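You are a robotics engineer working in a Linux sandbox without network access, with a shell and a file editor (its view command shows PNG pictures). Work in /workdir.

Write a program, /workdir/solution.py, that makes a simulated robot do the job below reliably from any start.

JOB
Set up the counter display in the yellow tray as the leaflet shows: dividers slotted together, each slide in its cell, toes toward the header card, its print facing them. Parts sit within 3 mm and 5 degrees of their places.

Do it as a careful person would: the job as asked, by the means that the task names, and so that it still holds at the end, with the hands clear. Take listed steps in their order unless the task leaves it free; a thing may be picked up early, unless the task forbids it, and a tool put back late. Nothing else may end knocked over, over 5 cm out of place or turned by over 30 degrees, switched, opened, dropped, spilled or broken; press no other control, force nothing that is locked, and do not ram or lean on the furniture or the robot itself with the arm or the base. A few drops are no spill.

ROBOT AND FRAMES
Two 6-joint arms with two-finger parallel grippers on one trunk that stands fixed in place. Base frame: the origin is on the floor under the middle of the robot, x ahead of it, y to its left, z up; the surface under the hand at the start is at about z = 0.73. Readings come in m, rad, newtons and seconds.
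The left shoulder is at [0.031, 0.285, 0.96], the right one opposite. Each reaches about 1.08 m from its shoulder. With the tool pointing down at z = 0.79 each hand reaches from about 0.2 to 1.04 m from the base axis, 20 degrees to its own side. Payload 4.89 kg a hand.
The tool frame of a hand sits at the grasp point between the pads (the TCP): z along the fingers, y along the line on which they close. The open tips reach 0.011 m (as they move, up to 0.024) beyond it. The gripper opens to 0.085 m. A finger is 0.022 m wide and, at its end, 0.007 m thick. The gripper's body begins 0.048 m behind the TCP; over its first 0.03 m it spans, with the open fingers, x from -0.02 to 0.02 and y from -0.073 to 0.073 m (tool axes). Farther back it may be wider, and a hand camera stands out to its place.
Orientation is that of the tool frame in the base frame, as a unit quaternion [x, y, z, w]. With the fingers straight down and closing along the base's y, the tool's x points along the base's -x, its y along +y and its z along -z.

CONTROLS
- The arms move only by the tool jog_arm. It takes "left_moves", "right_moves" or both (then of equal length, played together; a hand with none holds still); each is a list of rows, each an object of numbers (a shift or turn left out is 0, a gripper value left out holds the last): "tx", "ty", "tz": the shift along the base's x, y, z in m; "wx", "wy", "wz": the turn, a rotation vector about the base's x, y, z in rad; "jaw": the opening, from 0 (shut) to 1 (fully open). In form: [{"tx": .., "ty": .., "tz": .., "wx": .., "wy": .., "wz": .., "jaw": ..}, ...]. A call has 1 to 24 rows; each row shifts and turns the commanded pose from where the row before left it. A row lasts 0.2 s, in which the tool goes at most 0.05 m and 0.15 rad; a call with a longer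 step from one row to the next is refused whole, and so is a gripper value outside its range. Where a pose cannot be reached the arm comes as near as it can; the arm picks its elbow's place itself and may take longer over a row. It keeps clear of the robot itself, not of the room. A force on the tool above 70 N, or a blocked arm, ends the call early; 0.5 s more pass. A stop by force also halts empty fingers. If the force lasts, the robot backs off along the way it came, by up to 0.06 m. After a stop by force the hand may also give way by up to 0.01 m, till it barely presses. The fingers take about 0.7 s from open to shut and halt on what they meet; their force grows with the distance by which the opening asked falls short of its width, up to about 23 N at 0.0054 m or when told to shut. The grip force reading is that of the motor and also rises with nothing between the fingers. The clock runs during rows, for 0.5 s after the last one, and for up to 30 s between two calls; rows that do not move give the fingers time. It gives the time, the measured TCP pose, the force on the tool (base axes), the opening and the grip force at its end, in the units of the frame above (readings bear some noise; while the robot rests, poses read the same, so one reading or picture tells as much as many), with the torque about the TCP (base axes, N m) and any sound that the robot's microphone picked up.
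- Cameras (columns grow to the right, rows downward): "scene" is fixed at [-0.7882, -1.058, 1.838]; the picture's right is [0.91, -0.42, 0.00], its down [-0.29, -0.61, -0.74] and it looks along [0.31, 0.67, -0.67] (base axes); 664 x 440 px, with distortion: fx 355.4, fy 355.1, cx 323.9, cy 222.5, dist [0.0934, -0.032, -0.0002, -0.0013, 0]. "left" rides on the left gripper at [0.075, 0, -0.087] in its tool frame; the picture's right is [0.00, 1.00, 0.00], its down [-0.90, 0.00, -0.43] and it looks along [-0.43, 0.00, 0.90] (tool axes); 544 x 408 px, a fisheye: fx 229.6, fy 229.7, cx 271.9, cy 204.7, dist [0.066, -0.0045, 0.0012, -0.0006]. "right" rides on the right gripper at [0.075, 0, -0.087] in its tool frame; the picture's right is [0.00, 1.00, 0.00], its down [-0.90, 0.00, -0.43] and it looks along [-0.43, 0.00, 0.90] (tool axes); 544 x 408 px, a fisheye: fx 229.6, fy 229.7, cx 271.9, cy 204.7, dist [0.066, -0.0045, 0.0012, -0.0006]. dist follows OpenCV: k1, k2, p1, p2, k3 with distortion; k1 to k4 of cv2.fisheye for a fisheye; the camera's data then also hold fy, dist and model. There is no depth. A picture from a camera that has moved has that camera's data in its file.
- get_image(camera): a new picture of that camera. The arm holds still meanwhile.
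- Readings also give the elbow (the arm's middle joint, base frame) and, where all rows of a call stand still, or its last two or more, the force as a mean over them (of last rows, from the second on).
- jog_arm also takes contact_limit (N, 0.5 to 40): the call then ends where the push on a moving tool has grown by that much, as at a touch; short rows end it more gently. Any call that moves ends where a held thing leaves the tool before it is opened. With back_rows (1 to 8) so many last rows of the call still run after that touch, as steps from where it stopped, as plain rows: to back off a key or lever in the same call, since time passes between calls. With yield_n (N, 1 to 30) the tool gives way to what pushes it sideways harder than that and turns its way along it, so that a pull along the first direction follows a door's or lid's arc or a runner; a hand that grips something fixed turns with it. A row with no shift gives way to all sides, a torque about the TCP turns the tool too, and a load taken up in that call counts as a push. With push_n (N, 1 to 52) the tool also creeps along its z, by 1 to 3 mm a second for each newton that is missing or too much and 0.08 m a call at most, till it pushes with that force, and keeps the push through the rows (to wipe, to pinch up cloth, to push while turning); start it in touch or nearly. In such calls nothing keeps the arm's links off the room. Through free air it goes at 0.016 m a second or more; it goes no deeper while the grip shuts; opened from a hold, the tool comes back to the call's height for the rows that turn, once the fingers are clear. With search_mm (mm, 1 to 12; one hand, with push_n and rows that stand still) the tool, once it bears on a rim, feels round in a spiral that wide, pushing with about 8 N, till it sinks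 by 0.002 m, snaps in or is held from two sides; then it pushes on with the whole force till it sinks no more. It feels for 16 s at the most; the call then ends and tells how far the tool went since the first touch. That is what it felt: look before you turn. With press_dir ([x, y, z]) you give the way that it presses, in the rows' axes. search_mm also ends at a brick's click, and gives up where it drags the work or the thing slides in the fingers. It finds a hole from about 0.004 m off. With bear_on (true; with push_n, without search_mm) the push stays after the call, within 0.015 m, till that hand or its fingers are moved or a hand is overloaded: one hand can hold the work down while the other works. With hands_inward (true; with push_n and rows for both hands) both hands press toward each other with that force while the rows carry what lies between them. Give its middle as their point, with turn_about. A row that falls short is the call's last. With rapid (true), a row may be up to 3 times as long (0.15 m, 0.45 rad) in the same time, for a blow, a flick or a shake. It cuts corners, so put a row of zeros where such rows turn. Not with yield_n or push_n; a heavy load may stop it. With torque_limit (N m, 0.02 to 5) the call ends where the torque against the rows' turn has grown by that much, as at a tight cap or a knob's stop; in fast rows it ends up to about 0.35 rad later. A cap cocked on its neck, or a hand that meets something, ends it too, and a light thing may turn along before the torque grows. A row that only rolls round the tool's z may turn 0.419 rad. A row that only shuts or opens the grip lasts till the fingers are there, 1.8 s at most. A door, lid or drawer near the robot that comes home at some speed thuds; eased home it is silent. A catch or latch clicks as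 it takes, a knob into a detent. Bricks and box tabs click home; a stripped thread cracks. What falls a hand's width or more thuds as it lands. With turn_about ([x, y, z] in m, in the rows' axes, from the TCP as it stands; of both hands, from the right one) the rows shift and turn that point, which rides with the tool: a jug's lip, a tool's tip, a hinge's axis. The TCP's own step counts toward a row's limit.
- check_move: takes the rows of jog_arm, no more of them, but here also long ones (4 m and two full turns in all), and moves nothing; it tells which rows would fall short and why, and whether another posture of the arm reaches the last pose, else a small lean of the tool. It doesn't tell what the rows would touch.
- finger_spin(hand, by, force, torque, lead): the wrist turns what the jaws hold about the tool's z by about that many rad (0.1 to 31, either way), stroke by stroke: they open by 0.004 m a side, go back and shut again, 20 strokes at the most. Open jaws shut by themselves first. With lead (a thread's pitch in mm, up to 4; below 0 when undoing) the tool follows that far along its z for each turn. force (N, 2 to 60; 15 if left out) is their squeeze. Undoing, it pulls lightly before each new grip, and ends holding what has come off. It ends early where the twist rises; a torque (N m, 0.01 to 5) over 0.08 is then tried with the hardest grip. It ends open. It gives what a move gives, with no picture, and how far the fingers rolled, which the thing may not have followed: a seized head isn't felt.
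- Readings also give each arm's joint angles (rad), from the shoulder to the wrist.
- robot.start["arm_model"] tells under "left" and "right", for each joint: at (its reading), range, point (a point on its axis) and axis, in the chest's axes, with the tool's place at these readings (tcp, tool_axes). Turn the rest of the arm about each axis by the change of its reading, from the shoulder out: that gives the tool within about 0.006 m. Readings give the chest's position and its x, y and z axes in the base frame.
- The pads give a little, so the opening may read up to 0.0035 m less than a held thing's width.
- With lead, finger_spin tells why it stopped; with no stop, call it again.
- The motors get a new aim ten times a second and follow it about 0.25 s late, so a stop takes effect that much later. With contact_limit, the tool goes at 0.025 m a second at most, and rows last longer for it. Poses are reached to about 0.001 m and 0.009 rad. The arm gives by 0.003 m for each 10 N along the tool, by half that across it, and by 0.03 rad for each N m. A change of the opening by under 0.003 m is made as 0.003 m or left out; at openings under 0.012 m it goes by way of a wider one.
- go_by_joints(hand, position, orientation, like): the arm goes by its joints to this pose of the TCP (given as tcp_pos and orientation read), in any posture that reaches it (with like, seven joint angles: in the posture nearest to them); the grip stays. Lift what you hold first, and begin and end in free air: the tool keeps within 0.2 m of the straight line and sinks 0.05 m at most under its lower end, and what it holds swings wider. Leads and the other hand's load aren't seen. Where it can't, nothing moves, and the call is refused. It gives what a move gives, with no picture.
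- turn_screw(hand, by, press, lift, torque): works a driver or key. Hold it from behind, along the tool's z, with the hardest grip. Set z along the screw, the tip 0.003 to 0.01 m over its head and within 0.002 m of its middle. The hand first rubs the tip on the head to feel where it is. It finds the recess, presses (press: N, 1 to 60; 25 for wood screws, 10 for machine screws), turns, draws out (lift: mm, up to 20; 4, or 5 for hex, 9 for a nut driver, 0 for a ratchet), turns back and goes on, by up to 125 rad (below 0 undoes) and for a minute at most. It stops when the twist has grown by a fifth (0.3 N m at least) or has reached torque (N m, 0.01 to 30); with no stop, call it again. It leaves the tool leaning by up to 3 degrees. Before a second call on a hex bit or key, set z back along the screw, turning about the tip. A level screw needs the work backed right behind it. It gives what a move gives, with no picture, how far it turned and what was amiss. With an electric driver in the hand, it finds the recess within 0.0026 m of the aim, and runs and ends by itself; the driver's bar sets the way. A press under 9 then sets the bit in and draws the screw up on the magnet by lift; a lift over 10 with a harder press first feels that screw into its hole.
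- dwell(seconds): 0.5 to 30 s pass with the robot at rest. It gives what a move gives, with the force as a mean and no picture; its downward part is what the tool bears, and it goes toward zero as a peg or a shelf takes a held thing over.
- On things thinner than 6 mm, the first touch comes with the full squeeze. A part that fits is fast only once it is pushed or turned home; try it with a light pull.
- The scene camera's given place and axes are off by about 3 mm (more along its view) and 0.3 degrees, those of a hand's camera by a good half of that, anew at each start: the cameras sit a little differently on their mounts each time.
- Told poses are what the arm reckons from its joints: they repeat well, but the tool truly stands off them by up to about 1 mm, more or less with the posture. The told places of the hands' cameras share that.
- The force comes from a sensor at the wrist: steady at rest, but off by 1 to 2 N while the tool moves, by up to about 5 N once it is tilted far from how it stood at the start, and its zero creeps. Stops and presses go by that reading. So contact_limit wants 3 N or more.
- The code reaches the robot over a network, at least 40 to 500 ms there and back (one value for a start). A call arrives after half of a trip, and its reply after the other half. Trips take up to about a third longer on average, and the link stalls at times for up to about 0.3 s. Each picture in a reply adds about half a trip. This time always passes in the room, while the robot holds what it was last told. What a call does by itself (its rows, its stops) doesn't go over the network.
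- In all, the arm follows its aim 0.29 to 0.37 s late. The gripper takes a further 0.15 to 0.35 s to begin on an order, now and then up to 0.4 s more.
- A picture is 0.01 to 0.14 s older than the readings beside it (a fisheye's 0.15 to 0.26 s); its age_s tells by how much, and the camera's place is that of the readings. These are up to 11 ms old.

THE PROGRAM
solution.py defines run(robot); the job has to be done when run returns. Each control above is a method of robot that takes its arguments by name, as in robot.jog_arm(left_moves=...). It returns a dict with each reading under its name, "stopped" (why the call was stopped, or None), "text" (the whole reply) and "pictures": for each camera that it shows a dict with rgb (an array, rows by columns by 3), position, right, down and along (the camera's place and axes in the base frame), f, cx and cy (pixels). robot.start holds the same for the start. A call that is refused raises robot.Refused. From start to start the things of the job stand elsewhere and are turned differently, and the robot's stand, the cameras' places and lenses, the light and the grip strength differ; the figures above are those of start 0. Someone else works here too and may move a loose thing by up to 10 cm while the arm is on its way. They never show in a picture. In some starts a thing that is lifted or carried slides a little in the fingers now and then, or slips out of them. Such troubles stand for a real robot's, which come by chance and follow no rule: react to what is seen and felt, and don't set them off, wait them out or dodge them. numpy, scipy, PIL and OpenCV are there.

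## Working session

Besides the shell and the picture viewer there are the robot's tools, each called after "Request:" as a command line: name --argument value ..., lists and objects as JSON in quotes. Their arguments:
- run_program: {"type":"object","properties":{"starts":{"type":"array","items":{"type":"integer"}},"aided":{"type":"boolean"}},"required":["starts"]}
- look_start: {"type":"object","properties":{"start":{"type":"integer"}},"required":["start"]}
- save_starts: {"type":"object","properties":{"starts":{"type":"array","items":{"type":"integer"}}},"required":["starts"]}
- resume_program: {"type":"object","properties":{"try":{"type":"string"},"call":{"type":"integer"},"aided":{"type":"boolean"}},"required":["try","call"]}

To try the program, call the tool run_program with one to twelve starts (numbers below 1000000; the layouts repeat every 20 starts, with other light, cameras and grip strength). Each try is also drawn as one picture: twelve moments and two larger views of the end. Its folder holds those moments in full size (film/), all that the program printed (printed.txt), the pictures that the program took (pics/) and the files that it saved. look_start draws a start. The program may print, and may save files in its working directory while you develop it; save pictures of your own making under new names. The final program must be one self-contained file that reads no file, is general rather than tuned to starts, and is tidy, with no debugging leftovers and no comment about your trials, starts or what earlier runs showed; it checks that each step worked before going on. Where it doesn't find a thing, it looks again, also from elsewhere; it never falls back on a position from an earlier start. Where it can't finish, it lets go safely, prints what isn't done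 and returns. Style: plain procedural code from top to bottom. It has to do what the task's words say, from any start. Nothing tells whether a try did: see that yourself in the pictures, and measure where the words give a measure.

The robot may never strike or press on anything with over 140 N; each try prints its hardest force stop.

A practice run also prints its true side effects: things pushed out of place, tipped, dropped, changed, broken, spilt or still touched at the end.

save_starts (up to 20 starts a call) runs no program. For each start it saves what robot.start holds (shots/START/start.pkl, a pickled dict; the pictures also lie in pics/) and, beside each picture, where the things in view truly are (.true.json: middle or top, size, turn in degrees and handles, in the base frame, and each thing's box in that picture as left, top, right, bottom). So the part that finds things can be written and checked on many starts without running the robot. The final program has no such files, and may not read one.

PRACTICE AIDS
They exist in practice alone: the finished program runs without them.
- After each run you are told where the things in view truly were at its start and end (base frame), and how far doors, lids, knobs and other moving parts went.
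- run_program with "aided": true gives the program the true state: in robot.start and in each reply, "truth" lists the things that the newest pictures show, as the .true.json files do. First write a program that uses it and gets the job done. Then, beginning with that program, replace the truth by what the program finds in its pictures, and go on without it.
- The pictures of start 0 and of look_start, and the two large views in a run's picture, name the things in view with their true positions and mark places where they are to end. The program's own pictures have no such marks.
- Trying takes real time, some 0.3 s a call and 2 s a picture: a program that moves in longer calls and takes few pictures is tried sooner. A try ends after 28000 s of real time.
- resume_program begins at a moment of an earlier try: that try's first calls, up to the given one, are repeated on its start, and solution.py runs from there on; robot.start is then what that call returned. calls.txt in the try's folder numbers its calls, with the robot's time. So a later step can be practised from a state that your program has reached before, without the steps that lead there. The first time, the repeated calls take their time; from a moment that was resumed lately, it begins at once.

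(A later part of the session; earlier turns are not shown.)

```bash
cd /workdir && cat src/g_cards.py
```

```text
# ---------------------------------------------------------------- taking the cards

def find_stand(w):
    park(w, "right")
    for x, y, yaw in ((0.03, 0.2, 90), (-0.1, 0.3, 0), (0.1, 0.25, 90), (0.05, 0.35, 90), (-0.1, 0.42, 0)):
        view = look_from(w, "left", camera_over(w.tray, (x, y, 0.33), yaw, -5))
        stand = search_stand(view, w.slots)
        if stand is not None:
            w.stand = stand
            return view
    raise Trouble("the card stand was not found")


def see_stand(w, view):
    stand, share = fit_pose([view], w.stand, stand_model(w.slots), flat(0.004, 1.5))
    if share < 0.55:
        raise Trouble("the card stand is not where it was")
    w.stand = stand


def header_grip(places):
    """The most upright grip on the header card with which the left arm reaches these places well, or None."""
    grips = [tool((-along, 0, HEADER_HIGH - 0.003), lean=lean)
             for along, lean in ((0, 0), (0, 15), (0, 30), (0.04, 30))]
    spare = [min(slack("left", shifted(place @ grip, 0.06 * Z)) for place in places) for grip in grips]
    return grips[np.argmax(np.minimum(spare, 2 * SPARE))] if max(spare) > SPARE else None


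def top_grip(kind, place):
    """The tool's pose in a card's frame for setting it into this place."""
    if kind != "header":
        return tool((0 if kind == "cross" else -0.022, 0, DIVIDER_HIGH + 0.005))
    grip = header_grip([place])
    if grip is None:
        raise Trouble("the header card's slot is out of reach")
    return grip


def take_from_stand(w, kind, place):
    view = find_stand(w)
    forward = inverse(w.stand) @ facing(w.stand)
    slot, grip, opening = HEADER_SLOT, top_grip(kind, place), 0.016
    if kind == "header":
        grip, opening = header_grip([w.stand @ in_stand(slot) @ forward, place @ forward]), 0.035
        if grip is None:
            raise Trouble("the header card is out of reach")
    elif kind == "cross":
        slot = max(w.slots, key=lambda slot: notch_depth(view, w.stand @ in_stand(slot)))
    else:
        slot = w.slots[0]
    if slot == STAND_SLOTS[-1]:
        grip = tool((0.008 - LENGTH[kind] / 2, 0, DIVIDER_HIGH + 0.008), lean=28)

    def target(lift):
        return shifted(w.stand @ in_stand(slot) @ forward @ grip, lift * Z)

    travel(w, "left", within_reach("left", raised(target(0.05), TABLE + 0.19)), opening=opening)
    see_stand(w, look(w, "left"))
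    move(w, "left", target(0.04), pace=0.025)
    see_stand(w, look(w, "left"))
    move(w, "left", target(0.03), pace=0.01)
    if feel(w, "left", target(0)) > 0.004:
        raise Trouble("the fingers met something above the card")
    grasp(w, "left", 0, (0, 2 * CARD))
    w.card = kind
    take_hold(w, "left", forward @ grip)
    w.slots = [other for other in w.slots if other != slot]
    lift_card(w)


def sag(w):
    """How far an end of the heavy header card may sink when it is held off its middle."""
    return 0.3 * abs(w.grip[0, 3]) * (w.card == "header")


def lift_card(w):
    """Raises the card until it is clear of the tray, and of the header card if that stands in its way."""
    corners = [(side * LENGTH[w.card] / 2, 0, z) for side in (1, -1) for z in (0, HIGH[w.card])]
    lowest = placed(w.spot, corners)[:, 2].min()
    clear = TABLE + (0.16 if w.card != "header" and w.stand[0, 0] < 0 else 0.068) + sag(w)
    move(w, "left", shifted(w.at["left"], max(0.03, clear - lowest) * Z), pace=0.008)


def carry_over_tray(w):
    across = (w.tray - w.spot @ pose(HIGH[w.card] / 2 * Z))[:3, 3] * (1, 1, 0)
    move(w, "left", within_reach("left", shifted(w.at["left"], across)), pace=0.03)


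def held(w, card):
    """The tool pose that brings the held card to this pose."""
    if not w.holds[w.hand]:
        raise Trouble("the card slipped out of the fingers")
    return card @ w.grip


def watch_from(w, spot, yaw):
    """Brings the right camera to where it sees a card over this spot, looking along this yaw of the tray."""
    post = pose((*spot[:2], TABLE), yaw_of(facing(w.tray)) + yaw) @ camera_at((-0.28, 0, 0.22), lean=38)
    travel(w, "right", post, opening=JAW_SPAN)


def watch_place(w, place):
    spot = (w.tray @ place)[:3, 3]
    if w.card == "long":
        watch_from(w, spot, 100)
    elif spot[0] < w.tray[0, 3] - 0.1:
        watch_from(w, spot, 125)
    else:
        watch_from(w, spot, np.degrees(np.arccos(min(1, (spot[0] - 0.29) / 0.28))))


def see_card(w):
    """Finds how the card lies in the left fingers. Gives the tray's pose in the same picture."""
    view = look(w, "right")
    tray, share = fit_tray(view, w.tray)
    if share < 0.3:
        raise Trouble("the tray is not where it was")
    fingers, model = tray @ inverse(w.tray) @ w.at["left"], card_model(w.card)

    def fitted(slip, pivot):
        def card_at(values):
            return fingers @ pose(values[:3] + slip * X, pitch=values[3] + pivot) @ inverse(w.grip)

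        card = card_at(fit(lambda values: [(view, card_at(values), model)], [0.005, 0.0003, 0.005, 4], (8, 4, 2, 2)))
        return card, agreement(view, card, model)

    card, share = fitted(0, 0)
    if share < 0.75:
        card, share = best_of(fitted(slip, pivot) for slip in (-0.012, 0, 0.012) for pivot in range(-24, 25, 6))
    if share < 0.55:
        raise Trouble("the card was not seen in the fingers")
    w.grip = inverse(right_way_up([view], w.card, card)) @ fingers
    return tray


# ---------------------------------------------------------------- picking up a fallen card

def other_cards(w):
    """The kinds and poses of the cards that stand in the tray or in the stand."""
    cards = [(kind, w.tray @ place) for kind, place in w.cards]
    cards += [("long", w.stand @ in_stand(slot)) for slot in w.slots]
    return cards + [("header", w.stand @ in_stand(HEADER_SLOT))] * (w.card != "header")


def find_fallen_card(w):
    """Looks for the card from a row of places across it, since a wall may hide it from one side."""
    posts = ((-0.2, 0.24, 15), (-0.1, 0.28, 0), (0, 0.3, -15), (0.1, 0.3, -30), (0.2, 0.3, -40))
    for turn, enough in ((0, 0.6), (50, 0.6), (-50, 0.6), (0, 0.5)):
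        near = pose((*w.spot[:2, 3], TABLE), yaw_of(w.spot) + turn)
        across = pose(near[:3, 3], (yaw_of(near) + 135) % 180 - 45)
        views = [look_from(w, "left", across @ camera_at((x, 0, z), lean=lean)) for x, z, lean in posts]
        card, share = best_of(search_card(views[first:first + 3], w.card, near, other_cards(w)) for first in range(3))
        if share > enough:
            return right_way_up(views, w.card, card)
    raise Trouble("the fallen card was not found")


def obstacles(w):
    """Boxes round all that stands near a fallen card; each is a frame, half its length and width, and its top."""
    boxes = [(w.tray, (2, 2, 0)), (w.tray, (TRAY_X, TRAY_Y, FLOOR + (SOLE if w.done else 0))),
             (w.stand, (0.11, STAND_Y, STAND_BASE))]
    boxes += [(w.tray @ cell_of(*slide) @ pose(STRAP * X), (0.027, 0.03, SLIDE_HIGH)) for slide in w.done]
    for side in (1, -1):
        boxes += [(w.tray @ pose(side * 0.148 * X), (0.0055, TRAY_Y, BACK_RIM if side > 0 else RIM)),
                  (w.tray @ pose(side * 0.136 * Y), (TRAY_X, 0.0035, RIM)),
                  (w.stand @ pose(side * 0.095 * X), (0.01, STAND_Y, STAND_RAIL))]
    return boxes + [(card, (LENGTH[kind] / 2, HIGH[kind] / 12, HIGH[kind] + 0.002)) for kind, card in other_cards(w)]


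def room_for_hand(boxes, target, opening, shut, way):
    """How near a hand comes to each of these boxes as it goes to this pose, shuts there, and moves on by this way."""
    def outline(half):
        corners = [(0.011, half, 0.021), (0.011, half + 0.007, 0.021), (0.011, half + 0.014, 0.009),
                   (0.011, half + 0.014, -0.016), (0.014, half + 0.031, -0.024), (0.02, 0.066, -0.07),
                   (0.04, 0.066, -0.1)]
        profile = np.concatenate([np.linspace(a, b, 6) for a, b in zip(corners, corners[1:])])
        return np.concatenate([profile * (x, y, 1) for x in (-1, 0, 1) for y in (-1, 1)]
                              + [CAMERA + 0.022 * np.array(list(product((-1, 0, 1), repeat=3)))])

    points = [outline(opening / 2) - back * Z for back in (0, 0.02, 0.04)]
    points = placed(target, np.concatenate(points + [outline(shut / 2), outline((opening + shut) / 4)]))
    points = np.concatenate([points + part * way for part in np.linspace(0, 1, 1 + int(np.linalg.norm(way) / 0.008))])
    local = np.array([placed(inverse(frame), points) for frame, _ in boxes])
    local[..., :2] = np.abs(local[..., :2])
    return (local - np.array([size for _, size in boxes])[:, None]).max(axis=2).min(axis=1)


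def best_approach(w, options, way=0):
    """Of these options (tool pose, opening, opening when shut, dislike, ...), the best that has room and has not
    failed yet; or None. The wide header card leaves little choice, so for it the hand may graze a box."""
    boxes, choices = obstacles(w), []
    for option in options:
        target, opening, shut, dislike = option[:4]
        if (tilt_of(target) > 118 and abs(heading(target)) < 140 and slack("left", shifted(target, 0.1 * Z)) > SPARE
                and not any(np.all(np.less(gap(target, missed), (0.015, 10))) for missed in w.missed)):
            room = room_for_hand(boxes, target, opening, shut, way)
            if room.min() > (-0.0025 if w.card == "header" else 0):
                cramped = np.sum(0.004 - room[room < 0.004])
                choices.append((dislike + (180 - tilt_of(target)) / 2 + 8000 * cramped, option))
    return min(choices, key=lambda choice: choice[0], default=(0, None))[1]


def card_grips(kind, card):
    """Ways to take a card, by its faces or across its edges; each ends with the grip that results once the
    fingers have turned the card square to them. An upright card may stand in a slot, and must not be turned."""
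    end = LENGTH[kind] / 2 - 0.015
    spots = [*product((-0.1, -0.033, 0.033, 0.1), (-28, 0, 28)), (-end, 28), (-end, 0), (end, 0), (end, -28)]
    for (along, lean), yaw, side in product(spots, (0, 180), (1, -1)):
        middle = pose((along, 0, HIGH[kind] / 2))
        hand = pose(pitch=-lean) @ tool((0, 0, 0), yaw)
        dislike = 100 * abs(along) + abs(lean) / 4
        for askew, deep in product(range(-45, 46, 15) if abs(card[2, 2]) < 0.96 else [0], (0.01, 0.004, -0.001)):
            rim = middle @ pose(roll=90 - 90 * side) @ pose((HIGH[kind] / 2 - deep) * Z)
            before, after = (rim @ pose(roll=roll) @ hand @ pose(-0.014 * Z) for roll in (askew, 0))
            yield (card @ before, 0.018 + abs(askew) * 0.0003, CARD,
                   dislike + abs(askew) + 10 * (side < 0) + 3300 * (0.01 - deep), after)
        if kind != "header":
            pinch = middle @ pose(roll=90 * side) @ hand @ pose(-0.021 * Z)
            yield card @ pinch, DIVIDER_HIGH + 0.011, DIVIDER_HIGH, dislike + 20, pinch


def reach_for_card(w, target, opening, beyond):
    """Brings the left fingers to this pose, and gently a little beyond. Gives the empty hand's load."""
    w.missed.append(target)
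    ready = target @ pose(-0.035 * Z)
    travel(w, "left", within_reach("left", raised(ready, TABLE + 0.19)), opening=opening)
    move(w, "left", ready, pace=0.005, contact_limit=4)
    empty = w.load["left"]
    if feel(w, "left", target @ pose(beyond * Z), 3, 0.002) > 0.004 + 2 * beyond:
        raise Trouble("the fingers met something beside the card")
    return empty


def take_fallen_card(w, target, opening, shut, grip):
    """Lifts the card, and lets it down again if the load or the fingers' opening shows that more comes along."""
    empty = reach_for_card(w, target, opening, 0.003 * (shut > CARD))
    grasp(w, "left", 0, (shut - 0.005, shut + 0.003 if shut > CARD else opening - 0.004))
    take_hold(w, "left", grip)
    taken = w.at["left"]
    lift_card(w)
    if w.load["left"] > empty + 2.7 or w.width["left"] > shut + 0.0015:
        feel(w, "left", taken)
        let_go(w, "left", w.width["left"] + 0.012)
        raise Trouble("something else came up with the card")
    w.missed = []


def card_touches(kind, card, level, lengthwise):
    """Ways to move a card with the shut fingers: from on top of it or, lengthwise, from behind its far end."""
    high = HIGH[kind] / 2
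    ups = (-0.008, 0, 0.008) if abs(card[2, 2]) < 0.96 else [np.sign(card[2, 2]) * high]
    spots = [(placed(card, (along, 0, high + up)), 100 + 1000 * abs(up) + 50 * abs(along))
             for along, up in product((-0.13, -0.07, 0, 0.07, 0.13), ups)]
    if lengthwise:
        lifts = (0, 0.004, max(0, placed(card, high * Z)[2] - TABLE - 0.01))
        spots += [(placed(level, (LENGTH[kind] / 2 + 0.02, aside, lift)), 1000 * abs(aside))
                  for aside, lift in product(np.arange(-4, 5) * 0.004, lifts)]
    for (spot, dislike), roll, yaw, lean in product(spots, (-25, -12, 0, 12, 25), (-90, 0, 90), (0, 25)):
        target = pose(spot + 0.002 * Z, yaw_of(level), -lean, roll) @ tool((0, 0, 0), yaw) @ pose(-0.021 * Z)
        yield target, 0, 0, dislike


def draw_card_out(w, card):
    """Moves a card that leaves no room for a grip: on the tray's floor away from the wall, and elsewhere toward the
    robot, until its end stands out beyond the tray or the other cards."""
    middle = placed(card, HIGH[w.card] / 2 * Z)
    level, inward = facing(pose((*middle[:2], TABLE), yaw_of(card))), (w.tray[:3, 3] - middle) * (1, 1, 0)
    (along, across, _), on_top = inward @ level[:3, :3], middle[2] > TABLE + 0.025
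    lengthwise = on_top or np.linalg.norm(inward) > TRAY_Y
    pull = 0.05 if on_top else max(0.05, 0.08 - along)
    way = level[:3, :3] @ (-pull * X if lengthwise else 0.04 * np.sign(across) * Y)
    touch = best_approach(w, card_touches(w.card, card, level, lengthwise), way)
    if touch is None:
        w.missed = []
        raise Trouble("the card lies so that it cannot be taken")
    reach_for_card(w, touch[0], 0, 0.006)
    jog(w, "left", steps_to(w.at["left"], shifted(w.at["left"], way), 0.004), push_n=4, press_dir=[0, 0, -1])
    move(w, "left", w.at["left"] @ pose(-0.04 * Z), pace=0.01)
    w.spot, w.missed = shifted(card, way), []
    look_at_tray(w)


def fallen_home(w, card, place):
    if tilt_of(card) > 5 or gap(card, w.tray @ place)[0] > 0.012:
        return False
    park(w, "left")
    watch_place(w, place)
    view = look(w, "right")
    park(w, "right")
    return seated(view, w.card, fit_tray(view, w.tray)[0] @ place)


def trued(w, card):
    """A card seen nearly flat on the table or the tray's floor lies flat; a nearly upright divider is upright."""
    middle, top = pose(HIGH[w.card] / 2 * Z), pose(HIGH[w.card] * Z)
    x, y, z = (card @ middle)[:3, 3]
    ground = TABLE + FLOOR * (gap(card, w.tray)[0] < TRAY_Y)
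    if abs(card[2, 1]) > 0.98 and z < ground + 0.0045:
        return pose((x, y, ground + CARD / 2), yaw_of(card), roll=90 * np.sign(card[2, 1])) @ inverse(middle)
    if w.card != "header" and tilt_of(card) < 22:
        return card @ top @ pose(roll=-np.degrees(np.arcsin(card[2, 1]))) @ inverse(top)
    return card


def retake_card(w, place):
    """Takes up the card that has left the fingers, unless it has fallen home."""
    for _ in range(3):
        card = w.spot = trued(w, find_fallen_card(w))
        if fallen_home(w, card, place):
            return
        choice = best_approach(w, card_grips(w.card, card))
        if choice is not None:
            return take_fallen_card(w, *choice[:3], choice[4])
        draw_card_out(w, card)
    raise Trouble("the card could not be freed")


def presenting(w, middle, yaw):
    """The left tool's pose, from above and with this heading, that holds the card level with its middle here."""
    grip = pose(-HIGH[w.card] / 2 * Z) @ w.grip
    level = pose(roll=-np.degrees(np.arctan2(grip[1, 2], -grip[2, 2]))) @ grip
    return pose(middle, yaw - heading(level)) @ level


def pass_to_right(w):
    """The right hand takes the card by its near end, with the fingers along it."""
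    half, middle = LENGTH[w.card] / 2, pose(HIGH[w.card] / 2 * Z)
    over_tray = w.tray[:3, 3] + (0.068 + sag(w) + HIGH[w.card] / 2) * Z
    carry_over_tray(w)
    move(w, "left", within_reach("left", presenting(w, over_tray, yaw_of(facing(w.tray)))), pace=0.02)
    watch_from(w, w.spot[:3, 3], 100)
    see_card(w)
    park(w, "right")
    centre, yaw = placed(PASSING, half * X), yaw_of(PASSING)
    turn = 0 if presenting(w, (0, 0, 0), 0)[0, 3] > -0.04 else -180
    route = [presenting(w, centre, swing) for swing in np.linspace(0, yaw + turn, 5)]
    route.append(PASSING @ pose(roll=20) @ inverse(PASSING) @ route[-1])
    move(w, "left", *[within_reach("left", post) for post in route], pace=0.03)
    card = w.spot @ middle
    end = card @ pose(yaw=0 if card[:3, 0] @ PASSING[:3, 0] > 0 else 180) @ tool((0.002 - half, 0, 0), lean=90)
    move(w, "right", PASSING @ tool(-0.06 * X, lean=90), end @ pose(-0.06 * Z), opening=0.03)
    if not w.holds["left"] or feel(w, "right", end) > 0.004:
        raise Trouble("the right fingers missed the card's end")
    grasp(w, "right", 0, (0, 2 * CARD))
    take_hold(w, "right", inverse(w.spot) @ w.at["right"])
    set_jaws(w, "left", w.width["left"] + 0.026)
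    move(w, "left", within_reach("left", w.at["left"] @ pose(-0.07 * Z)), pace=0.02)


def pass_to_left(w, place):
    """The right hand rolls the card upright, and the left one takes it by its upper edge."""
    backward = w.grip[0, 3] > 0
    card = PASSING @ pose((LENGTH[w.card] / 2, 0, -HIGH[w.card] / 2), 180 * backward)
    move(w, "right", held(w, card), pace=0.02)
    grip = pose(yaw=180 * (backward and w.card != "header")) @ top_grip(w.card, place)
    travel(w, "left", shifted(w.spot @ grip, 0.05 * Z), max(w.at["left"][2, 3], TABLE + 0.4), opening=0.03)
    if not w.holds["right"] or feel(w, "left", w.spot @ grip) > 0.004:
        raise Trouble("the left fingers missed the card")
    grasp(w, "left", 0, (0, 2 * CARD))
    take_hold(w, "left", grip)
    set_jaws(w, "right", 0.03)
    move(w, "right", w.at["right"] @ pose(-0.07 * Z), pace=0.02)
    park(w, "right")


# ---------------------------------------------------------------- setting the cards

def holding(w, place):
    return held(w, w.tray @ place)


def move_card(w, *places, **options):
    move(w, "left", *[holding(w, place) for place in places], **options)


def line_up(w, place):
    """Brings the held card to a place, and corrects it until both its ends are true."""
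    ends = np.outer((0.14, -0.14), X)
    for _ in range(4):
        move_card(w, place, pace=0.005, contact_limit=5)
        if np.abs(placed(w.at["left"] @ inverse(w.grip), ends) - placed(w.tray @ place, ends))[:, :2].max() < 0.0005:
            break


def ease_down(w, depth, way):
    """Lowers the held card by this depth. Where it catches, it is worked to and fro along this way."""
    start = w.at["left"]
    for aside in (0, 0, 0.0015, -0.0015, 0.003, -0.003):
        if aside:
            move(w, "left", shifted(w.at["left"], 0.001 * Z + way * (aside - way @ (w.at["left"] - start)[:3, 3])))
        if feel(w, "left", shifted(w.at["left"], (start[2, 3] - depth - w.at["left"][2, 3]) * Z), 4, 0.002) < 0.002:
            return
        if not w.holds["left"]:
            break
    raise Trouble("the card did not enter its slot")


def lower_cross(w, place):
    """Enters the slot at the lower end of the tilted card, then swings the other end into its own."""
    def end_at(along, lift, pitch):
        half = LENGTH["cross"] / 2
        return place @ pose((half + along, 0, lift), pitch=pitch) @ pose(-half * X)

    line_up(w, end_at(-0.0015, 0.042, 4))
    ease_down(w, 0.018, w.tray[:3, 0])
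    move_card(w, end_at(0.0005, 0.024, 4), end_at(0.0015, 0.024, 0), pace=0.002)
    ease_down(w, 0.013, w.tray[:3, 0])


def lower_long(w, place):
    """Enters the slots with the card a little toward the back, where there is room, then slides it to the front."""
    line_up(w, shifted(place, (0.0015, 0, 0.042)))
    ease_down(w, 0.021, w.tray[:3, 1])
    move(w, "left", shifted(w.at["left"], -0.003 * w.tray[:3, 0]), pace=0.0005)
    ease_down(w, 0.01, w.tray[:3, 0])


def lower_header(w, place):
    """Lays the card's foot against the high back wall, which guides it into the slot."""
    line_up(w, shifted(place, (-0.006, 0, 0.042)))
    move(w, "left", shifted(w.at["left"], 0.0085 * w.tray[:3, 0]), pace=0.002)
    ease_down(w, 0.016, w.tray[:3, 1])
    if feel(w, "left", holding(w, shifted(place, (0.0005, 0, 0.002))), 5) > 0.004:
        raise Trouble("the header card stuck on its way down")


def as_held(w, place):
    """The place, turned half round for a divider if that suits the left hand; None if the grip is unfit for it."""
    places = [place] if w.card == "header" else [place, place @ pose(yaw=180)]
    place = min(places, key=lambda way: abs(wrapped(heading(holding(w, way)) + 45)))
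    target = holding(w, shifted(place, 0.058 * Z))
    fit_for_it = w.hand == "left" and tilt_of(target) > 140 and slack("left", target) > 0 and sag(w) < 0.024
    return place if fit_for_it else None


def see_tray_below(w, above):
    """Brings the card near its place and measures the tray, from where the hand and the card leave it in sight."""
    move_card(w, pose((0, 0, FLOOR + 0.064), yaw_of(above)), pace=0.03)
    for along, enough in ((0, 0.55), (-0.045, 0.55), (0.045, 0.55), (0, 0.33)):
        move_card(w, above @ pose((along, -0.025 * (w.card == "header"), 0.006)), pace=0.03)
        tray, share = fit_tray(look(w, "left"), w.tray)
        if share > enough:
            w.tray = tray
            return
    raise Trouble("the tray is not where it was")


def insert_card(w, place):
    """Sets the held card into its place while the right camera watches, and checks that it is home."""
    above = shifted(place, (-0.007, 0, 0.058) if w.card == "header" else (0, 0, 0.052))
    carry_over_tray(w)
    see_tray_below(w, above)
    watch_place(w, place)
    tray = see_card(w)
    if as_held(w, place) is None:
        raise Trouble("the card is held askew")
    move_card(w, above, pace=0.01)
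    {"cross": lower_cross, "long": lower_long, "header": lower_header}[w.card](w, place)
    let_go(w, "left", 0.03 if w.card == "header" else 0.014, 0.05)
    view = look(w, "right")
    if not seated(view, w.card, (tray if w.card == "header" else fit_tray(view, tray)[0]) @ place):
        raise Trouble("the card is not seated")


def set_card(w, kind, place):
    second_go = w.card is not None
    if not second_go:
        take_from_stand(w, kind, w.tray @ place)
    elif not w.holds[w.hand]:
        retake_card(w, place)
    if w.holds[w.hand]:
        if as_held(w, place) is None:
            if w.hand == "left":
                pass_to_right(w)
            pass_to_left(w, w.tray @ place)
        if second_go and w.done:
            check_slides_meanwhile(w)
        if as_held(w, place) is None:
            raise Trouble("the card's place is out of reach")
        insert_card(w, as_held(w, place))
    w.cards.append((kind, place))
    w.card = None
    park(w, "right")
```

```bash
cd /workdir && cat src/a_head.py src/e_arms.py src/f_tray.py src/i_run.py
```

```text
"""Set up the counter display: four dividers, eight slides and the header card, in the leaflet's order."""
from itertools import product
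from types import SimpleNamespace

import cv2
import numpy as np
from scipy.ndimage import label
from scipy.optimize import least_squares
from scipy.spatial.transform import Rotation

# Lengths are in m and angles in degrees. A pose is a 4 x 4 matrix in the base frame.
TABLE = 0.73
X, Y, Z = np.eye(3)
CAMERA = np.array([0.075, 0.0, -0.087])     # a hand's camera in its tool frame
JAW_SPAN = 0.085
SIDE = {"left": 1, "right": -1}
OTHER = {"left": "right", "right": "left"}
TRIES = 10
SPARE = 0.010                               # stretch that an arm keeps in hand

# Tray frame: on the table under the tray's middle, x toward the header slot.
TRAY_X, TRAY_Y = 0.1535, 0.1395
WALL, LINER = 0.003, 0.004
FLOOR, RIM, BACK_RIM = 0.004, 0.040, 0.052
CROSS_X, SLOT_X = -0.002, 0.1485
CELL_X, CELL_Y = 0.146, 0.067               # pitch of the cells

# Card frames: in the middle of the lower edge, x along the card. The header's print faces -y.
CARD, SLOT = 0.003, 0.004
DIVIDER_HIGH, HEADER_HIGH = 0.034, 0.135
LENGTH = {"cross": 0.272, "long": 0.296, "header": 0.270}
HIGH = {"cross": DIVIDER_HIGH, "long": DIVIDER_HIGH, "header": HEADER_HIGH}
NOTCHES = {"cross": (-CELL_Y, 0, CELL_Y), "long": (0,), "header": ()}      # x of the slots cut into each card
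NOTCH_Z = {"cross": 0.024, "long": 0.009, "header": 0.0}

# Stand frame: on the table under the stand's middle, x along its cards, y toward the header.
STAND_X, STAND_Y, STAND_BASE, STAND_RAIL = 0.105, 0.096, 0.008, 0.022
STAND_END = ((STAND_X, STAND_RAIL), (0.110, STAND_BASE), (0.110, 0.0))     # x and z of its end's corners
STAND_SLOTS, HEADER_SLOT = (-0.076, -0.038, 0.0, 0.038), 0.076

# Slide frame: under the middle of the sole, x toward the toes.
STRAP, STRAP_LONG = 0.0135, 0.0476          # x of the strap's middle, and its length
SOLE, SLIDE_HIGH = 0.016, 0.044
SLIDE_OPEN, SLIDE_SHUT = 0.066, 0.031
CARRY = 0.062                               # height of a carried slide above its place
# For each colour: its hues; its hues and least saturation where a picture is overexposed;
# and the mix of red, green and blue that sets it off from grey and yellow.
HUES = {"blue": (190, 230), "pink": (315, 355), "orange": (15, 38), "green": (95, 150)}
PALE = {"blue": (175, 230, 0.15), "pink": (295, 355, 0.05), "orange": (15, 62, 0.22), "green": (95, 160, 0.1)}
TINT = {"blue": (-1, 0, 1), "pink": (1, -1.5, 0.5), "orange": (1.3, -1.4, 0.1), "green": (-0.8, 1.1, -0.3)}
# The pen strokes (mm; right, down, right, down ...) of the word on a slide's heel.
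WORDS = {
    "left": ((-9.4, -2.7, -9.4, 2.7, -6.0, 2.7), (-0.9, -2.7, -4.1, -2.7, -4.1, 2.7, -0.9, 2.7), (-4.1, 0, -1.1, 0),
             (4.6, -2.7, 1.4, -2.7, 1.4, 2.7), (1.4, 0, 4.4, 0), (5.8, -2.7, 10.2, -2.7), (8.0, -2.7, 8.0, 2.7)),
    "right": ((-10.1, 1.9, -10.1, -2.4, -8.2, -2.4, -7.6, -1.3, -8.3, -0.2, -10.1, -0.2), (-8.5, -0.2, -7.3, 1.9),
              (-5.6, -2.4, -5.6, 1.9), (-0.6, -2.2, -2.6, -2.4, -3.8, -1.1, -3.8, 0.8, -2.6, 1.9, -0.6, 1.7, -0.6, 0),
              (1.3, -2.4, 1.3, 1.9), (1.3, -0.3, 4.4, -0.3), (4.4, -2.4, 4.4, 1.9), (6.1, -2.4, 10.0, -2.4),
              (8.1, -2.4, 8.1, 1.9))}

# Mixes of red, green and blue that are strong on one side of an edge.
YELLOW, BROWN, WHITE, LIGHT, ANY = (0.5, 0.5, -1), (1, 0, -1), (0, 0, 1), (0.5, 0.5, 0), (0, 0, 0)
OFF_WHITE = (0.25, 0.25, -1)                # yellow, brown or dark


class Trouble(Exception):
    """A step that could not be done."""


# ---------------------------------------------------------------- poses

def pose(at=(0, 0, 0), yaw=0.0, pitch=0.0, roll=0.0):
    matrix = np.eye(4)
    matrix[:3, :3] = Rotation.from_euler("ZYX", [yaw, pitch, roll], degrees=True).as_matrix()
    matrix[:3, 3] = at
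    return matrix


HEADER_PLACE = pose((SLOT_X, 0, FLOOR), -90)        # in the tray's frame
PASSING = pose((0.55, 0.05, TABLE + 0.28), 45)      # a card passes between the hands along this frame's x


def step_pose(step):
    """The pose given by a shift and a rotation vector (rad)."""
    matrix = np.eye(4)
    matrix[:3, :3] = Rotation.from_rotvec(step[3:]).as_matrix()
    matrix[:3, 3] = step[:3]
    return matrix


def tool(at, yaw=0.0, lean=0.0):
    """A tool pose: fingers down, closing along y, camera toward -x; lean brings the wrist toward -x."""
    return pose(at, yaw) @ pose(pitch=180 - lean)


def shifted(frame, by):
    return pose(by) @ frame


def inverse(frame):
    return np.linalg.inv(frame)


def placed(frame, points):
    return np.asarray(points, float) @ frame[:3, :3].T + frame[:3, 3]


def yaw_of(frame):
    return np.degrees(np.arctan2(frame[1, 0], frame[0, 0]))


def tilt_of(frame):
    return np.degrees(np.arccos(np.clip(frame[2, 2], -1, 1)))


def gap(one, other):
    """Distance and angle between two poses."""
    turn = Rotation.from_matrix(one[:3, :3].T @ other[:3, :3]).magnitude()
    return np.linalg.norm(one[:3, 3] - other[:3, 3]), np.degrees(turn)


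def wrapped(angle):
    return (angle + 180) % 360 - 180



# ---------------------------------------------------------------- moving and looking
# The work's state w holds the robot, its newest readings and what has been found.

def note(w, reply):
    """Takes in the readings. A thing that has left the fingers lies a little way back along their path."""
    for hand in SIDE:
        before, held_before = w.at.get(hand), w.holds[hand]
        w.at[hand] = pose(reply[hand + "_tcp_pos"])
        w.at[hand][:3, :3] = Rotation.from_quat(reply[hand + "_orientation"]).as_matrix()
        w.width[hand], w.load[hand] = reply[hand + "_grip_width"], -reply[hand + "_contact_force"][2]
        w.holds[hand] = w.width[hand] > 0.001 and reply[hand + "_finger_force"] > 2
        if held_before and hand == w.hand:
            back = (before - w.at[hand])[:3, 3] * (not w.holds[hand])
            w.spot = shifted(w.at[hand], back * 0.05 / max(np.linalg.norm(back), 0.05)) @ inverse(w.grip)


def jog(w, hand, steps, opening=None, **options):
    """Plays steps (shift and rotation vector) and lets the arm settle. Tells why it stopped early, if it did."""
    rows = [dict(zip(("tx", "ty", "tz", "wx", "wy", "wz"), map(float, step))) for step in steps]
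    rows += [{"tz": 0.0} for _ in range(2)]
    if opening is not None:
        rows[0]["jaw"] = float(opening / JAW_SPAN)
    for first in range(0, len(rows), 24):
        reply = w.robot.jog_arm(**{hand + "_moves": rows[first:first + 24]}, **options)
        note(w, reply)
        if reply["stopped"] or "out of reach" in reply["text"]:
            break
    return reply["stopped"]


def heading(frame):
    """The yaw of a tool pose."""
    return np.degrees(np.arctan2(-frame[0, 1], frame[1, 1]))


def between(start, end, part):
    """A tool pose part of the way to another; the yaw never passes the wrist's dead end at 180 degrees."""
    spin = heading(end) - heading(start) if min(tilt_of(start), tilt_of(end)) > 110 else 0
    rest = Rotation.from_matrix((pose(yaw=-spin) @ end @ inverse(start))[:3, :3]).as_rotvec()
    frame = pose(yaw=spin * part) @ step_pose(np.r_[0, 0, 0, rest * part]) @ start
    frame[:3, 3] = start[:3, 3] + part * (end[:3, 3] - start[:3, 3])
    return frame


def steps_to(start, end, pace):
    """Even steps between two tool poses."""
    turn = np.radians(2 * gap(start, between(start, end, 0.5))[1])
    count = int(max(gap(start, end)[0] / pace, turn / min(0.13, pace * 5))) + 1
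    frames = [between(start, end, part) for part in np.linspace(0, 1, count + 1)]
    return [np.r_[after[:3, 3] - before[:3, 3], Rotation.from_matrix((after @ inverse(before))[:3, :3]).as_rotvec()]
            for before, after in zip(frames, frames[1:])]


def move(w, hand, *targets, pace=0.04, opening=None, **options):
    """Moves the tool through these poses; it is a trouble if it does not get there."""
    route = [w.at[hand], *targets]
    steps = [step for start, end in zip(route, route[1:]) for step in steps_to(start, end, pace)]
    stopped = jog(w, hand, steps, opening, **options)
    distance, angle = gap(w.at[hand], targets[-1])
    if stopped or distance > 0.005 or angle > 2:
        raise Trouble(f"the {hand} hand did not get to its place ({stopped or 'out of reach'})")


def feel(w, hand, target, force=4, pace=0.004):
    """Moves the tool gently toward a pose until it touches. Gives the distance that is left."""
    jog(w, hand, steps_to(w.at[hand], target, pace), contact_limit=force)
    return gap(w.at[hand], target)[0]


def set_jaws(w, hand, opening):
    jog(w, hand, [np.zeros(6)], opening)


def grasp(w, hand, opening, widths):
    """Shuts the fingers to this opening, and checks that they hold something within these widths."""
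    before = w.width[hand]
    for _ in range(2):
        stopped = jog(w, hand, [np.zeros(6)], opening)
        if not stopped and w.holds[hand] and widths[0] < w.width[hand] < widths[1]:
            return
    set_jaws(w, hand, before)
    raise Trouble(f"the {hand} fingers did not get hold")


def take_hold(w, hand, grip):
    """Notes which hand has the thing in work, and the tool's pose in that thing's frame."""
    w.hand, w.grip, w.spot = hand, grip, w.at[hand] @ inverse(grip)


def let_go(w, hand, opening, lift=0.04):
    set_jaws(w, hand, opening)
    move(w, hand, shifted(w.at[hand], lift * Z), pace=0.02)


def slack(hand, target):
    """How much farther the arm could stretch than it must for this tool pose."""
    wrist = target[:3, 3] - 0.242 * target[:3, 2] - (0.06, 0.42 * SIDE[hand], 0.96)
    azimuth = np.arctan2(wrist[1], wrist[0]) + SIDE[hand] * np.arcsin(0.127 / max(np.hypot(*wrist[:2]), 0.2))
    ahead = np.array([np.cos(azimuth), np.sin(azimuth), 0])
    link = np.cross(target[:3, 2], np.cross(Z, ahead))
    joint = wrist - 0.1 * link / np.linalg.norm(link)
    return 0.817 - np.hypot(joint @ ahead, joint[2])


def within_reach(hand, target):
    """The pose itself, or one nearer to the arm if it is too far away."""
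    toward = np.array([0.06 - target[0, 3], 0.42 * SIDE[hand] - target[1, 3], 0])
    while slack(hand, target) < SPARE:
        target = shifted(target, 0.005 * toward / np.linalg.norm(toward))
    return target


def raised(frame, height):
    return shifted(frame, max(0, height - frame[2, 3]) * Z)


def travel(w, hand, target, height=TABLE + 0.19, **options):
    """Goes up to this height, across, and down to the target."""
    start, end = raised(w.at[hand], height), raised(target, height)
    parts = np.linspace(0, 1, 2 + int(abs(heading(end) - heading(start)) / 30))
    route = [raised(w.at[hand], min(height, w.at[hand][2, 3] + 0.06))] + [between(start, end, part) for part in parts]
    move(w, hand, *[within_reach(hand, post) for post in route], target, **options)


def park(w, hand):
    place = tool((0.45, 0.45 * SIDE[hand], TABLE + (0.35 if w.holds[hand] else 0.27)))
    if gap(w.at[hand], place)[0] > 0.01:
        travel(w, hand, place)


def camera_at(at, yaw=0.0, lean=0.0):
    """The tool pose that puts the hand's camera at this point."""
    return tool(at, yaw, lean) @ pose(-CAMERA)


def look(w, hand):
    return make_view(w.robot.get_image(camera=hand)["pictures"][hand], w.mount[hand])


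def look_from(w, hand, target, height=TABLE + 0.19):
    travel(w, hand, within_reach(hand, target), height, opening=None if w.holds[hand] else JAW_SPAN)
    return look(w, hand)


def facing(frame):
    """The frame, turned half round if need be so that its x points away from the robot."""
    return frame if frame[0, 0] >= 0 else frame @ pose(yaw=180)


def camera_over(frame, at, yaw=0.0, lean=0.0):
    """As camera_at, but relative to a thing's frame as the robot faces it."""
    return facing(frame) @ camera_at(at, yaw, lean)


# ---------------------------------------------------------------- finding and shifting the tray

def find_tray(w, hand):
    """Looks for the tray where it was, even if a fallen card hides one of its walls, and then all over the table."""
    for x, y in ((0.6, 0.05), (0.7, 0.12), (0.55, -0.05)):
        view = look_from(w, hand, camera_at((x, y, TABLE + 0.4)))
        tray, share = (None, 0) if w.tray is None else fit_tray(view, w.tray, (14, 8, 4, 2))
        if share < 0.42:
            tray = search_tray(view)
        if tray is not None:
            w.tray = tray
            return
    raise Trouble("the tray was not found")


def see_tray(w, view):
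    tray, share = fit_tray(view, w.tray)
    if share < 0.33:
        raise Trouble("the tray is not where it was")
    w.tray = tray


def look_at_tray(w):
    """Measures the tray from above with the left camera, and gives the picture."""
    park(w, "right")
    view = look_from(w, "left", camera_over(w.tray, (0, 0, 0.33), 0, -20))
    see_tray(w, view)
    return view


def calibrate(w, hand):
    """Finds how this hand's camera sits on its mount."""
    park(w, OTHER[hand])
    if w.tray is None:
        find_tray(w, hand)
    places = (((-0.03, 0, 0.30), 0, -10), ((0, -0.03, 0.29), 90, -10),
              ((-0.22, 0, 0.22), 0, 25), ((0, 0.03, 0.29), -90, -10))
    views = [look_from(w, hand, camera_over(w.tray, *place)) for place in places]
    mount, tray, share = fit_mount(views, w.tray)
    if share < 0.65:
        raise Trouble("the pictures of the tray do not agree")
    w.mount[hand], w.tray = mount, tray


def shift_tray(w, distance):
    """Slides the tray toward the robot by its near wall, or away by its left one. Held so, it does not judder."""
    hold = tool((-0.03, TRAY_Y - 0.0035, RIM + 0.008))
    if distance < 0:
        hold = tool((0.0045 - TRAY_X, -CELL_Y / 2, RIM + 0.008), 90)
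    look_at_tray(w)
    front = facing(w.tray)
    travel(w, "left", front @ shifted(hold, 0.04 * Z), pace=0.03, opening=0.024)
    if feel(w, "left", front @ hold) > 0.004:
        raise Trouble("the fingers met something beside the tray's wall")
    grasp(w, "left", 0, (0.002, 0.015))
    short = feel(w, "left", shifted(w.at["left"], distance * front[:3, 0]), 12)
    moved = distance - np.sign(distance) * short
    w.tray, w.offset = shifted(w.tray, moved * front[:3, 0]), w.offset + moved
    let_go(w, "left", 0.022)
    look_at_tray(w)
    if short > 0.01:
        raise Trouble("the tray did not slide all the way")


def all_in_reach(tray):
    header = tray @ HEADER_PLACE
    cells = [tray @ cell_of(colour, foot) for colour in HUES for foot in SIDE]
    return header_grip([header]) is not None and slide_grip(cells) is not None


def draw_tray_near(w):
    """Draws the tray toward the robot if an arm would not reach all its places."""
    for _ in range(3):
        toward = -facing(w.tray)[:3, 0]
        pulls = [pull for pull in np.arange(0, 0.22, 0.003)
                 if all_in_reach(shifted(w.tray, (pull - 0.006) * toward))]
        if not pulls:
            break
        if pulls[0] == 0:
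            return
        shift_tray(w, -pulls[0] - 0.006)
    raise Trouble("the tray is out of reach")


def put_tray_back(w):
    if w.offset < -0.02:
        shift_tray(w, -w.offset)


# ---------------------------------------------------------------- the job

def check_display(w):
    """Looks at the whole display once more, with both cameras, since the fingers may hide a part from one."""
    parts = [(f"the {colour} {foot} slide", cell_of(colour, foot), slide_model(TINT[colour]))
             for colour, foot in w.done]
    parts += [(f"a {kind} divider", place, top_model(0.12)) for kind, place in w.cards if kind != "header"]
    for hand, y, yaw in (("left", 0, 0), ("right", -0.1, -90)):
        park(w, OTHER[hand])
        view = look_from(w, hand, camera_over(w.tray, (0, y, 0.33), yaw, -20))
        see_tray(w, view)
        fits = [fit_pose([view], w.tray @ place, model, flat(0.002, 2), (3, 2, 2)) for _, place, model in parts]
        parts = [part for part, (seen, share) in zip(parts, fits)
                 if share < 0.5 or gap(seen, w.tray @ part[1])[0] > 0.003]
        if not parts:
            return
    raise Trouble(f"{parts[0][0]} is not seen in its place")


def set_down(w, hand):
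    """Lowers what a hand holds until it rests on something, or the forearm nears the table, and lets go."""
    lowest = TABLE + (0.025 if tilt_of(w.at[hand]) > 115 else 0.19)
    feel(w, hand, shifted(w.at[hand], (lowest - w.at[hand][2, 3]) * Z), 3)
    let_go(w, hand, w.width[hand] + 0.026)


def start_afresh(w):
    """Draws both hands back and finds the tray again."""
    if w.slide and w.holds[w.hand]:
        set_down(w, w.hand)
    if w.card and w.holds["right"]:
        take_hold(w, "right", inverse(w.spot) @ w.at["right"])
        set_jaws(w, "left", JAW_SPAN)
        return move(w, "left", within_reach("left", raised(w.at["left"], TABLE + 0.4)), pace=0.02)
    for hand in ("right", "left"):
        park(w, hand)
    hand = "right" if w.holds["left"] else "left"
    find_tray(w, hand)
    park(w, hand)


def persist(w, step, *arguments):
    for tries_left in reversed(range(TRIES)):
        try:
            if tries_left < TRIES - 1:
                start_afresh(w)
            return step(w, *arguments)
        except (Trouble, w.robot.Refused) as trouble:
            if not tries_left:
                raise
            print(f"Trying again: {trouble}.")


def clear_hands(w):
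    """Leaves anything that is still held on the tray, and draws the hands back."""
    for hand in sorted(("right", "left"), key=w.holds.get):
        try:
            if w.holds[hand]:
                travel(w, hand, shifted(w.at[hand], w.tray[:3, 3] + 0.22 * Z - w.at[hand][:3, 3]))
                set_down(w, hand)
            park(w, hand)
        except (Trouble, w.robot.Refused) as trouble:
            print(f"The {hand} hand is not clear: {trouble}.")


def run(robot):
    w = SimpleNamespace(
        robot=robot,
        at={}, width={}, load={}, holds=dict.fromkeys(SIDE, False),     # the newest readings
        mount={hand: np.zeros(6) for hand in SIDE},                     # errors of the cameras' mounts
        tray=None, offset=0.0,                                          # the tray, and how far it has been slid
        stand=None, slots=list(STAND_SLOTS),                            # the stand, and its slots with a divider
        card=None, slide=None,                                          # the thing in work
        hand="right", grip=np.eye(4), spot=None,                        # how it is held, and where it was last
        missed=[], cards=[], done=[])                                   # failed grips; the cards and slides set
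    note(w, robot.start)
    steps = [(f"calibrating the {hand} camera", calibrate, hand) for hand in ("right", "left")]
    steps += [("bringing the tray within reach", draw_tray_near),
              ("the cross divider", set_card, "cross", pose((CROSS_X, 0, FLOOR), 90))]
    steps += [("a long divider", set_card, "long", pose((CROSS_X, y, FLOOR))) for y in (-CELL_Y, 0, CELL_Y)]
    steps += [("keeping the tray within reach", draw_tray_near)]
    steps += [(f"the {colour} slides", set_pair, colour) for colour in HUES]
    steps += [("checking the slides", check_slides), ("the header card", set_card, "header", HEADER_PLACE),
              ("putting the tray back", put_tray_back), ("the last check", check_display)]
    for number, (_, *step) in enumerate(steps):
        try:
            persist(w, *step)
        except (Trouble, robot.Refused) as trouble:
            print(f"Stopped: {trouble}. Not done: {', '.join(name for name, *_ in steps[number:])}.")
            break
    clear_hands(w)
```

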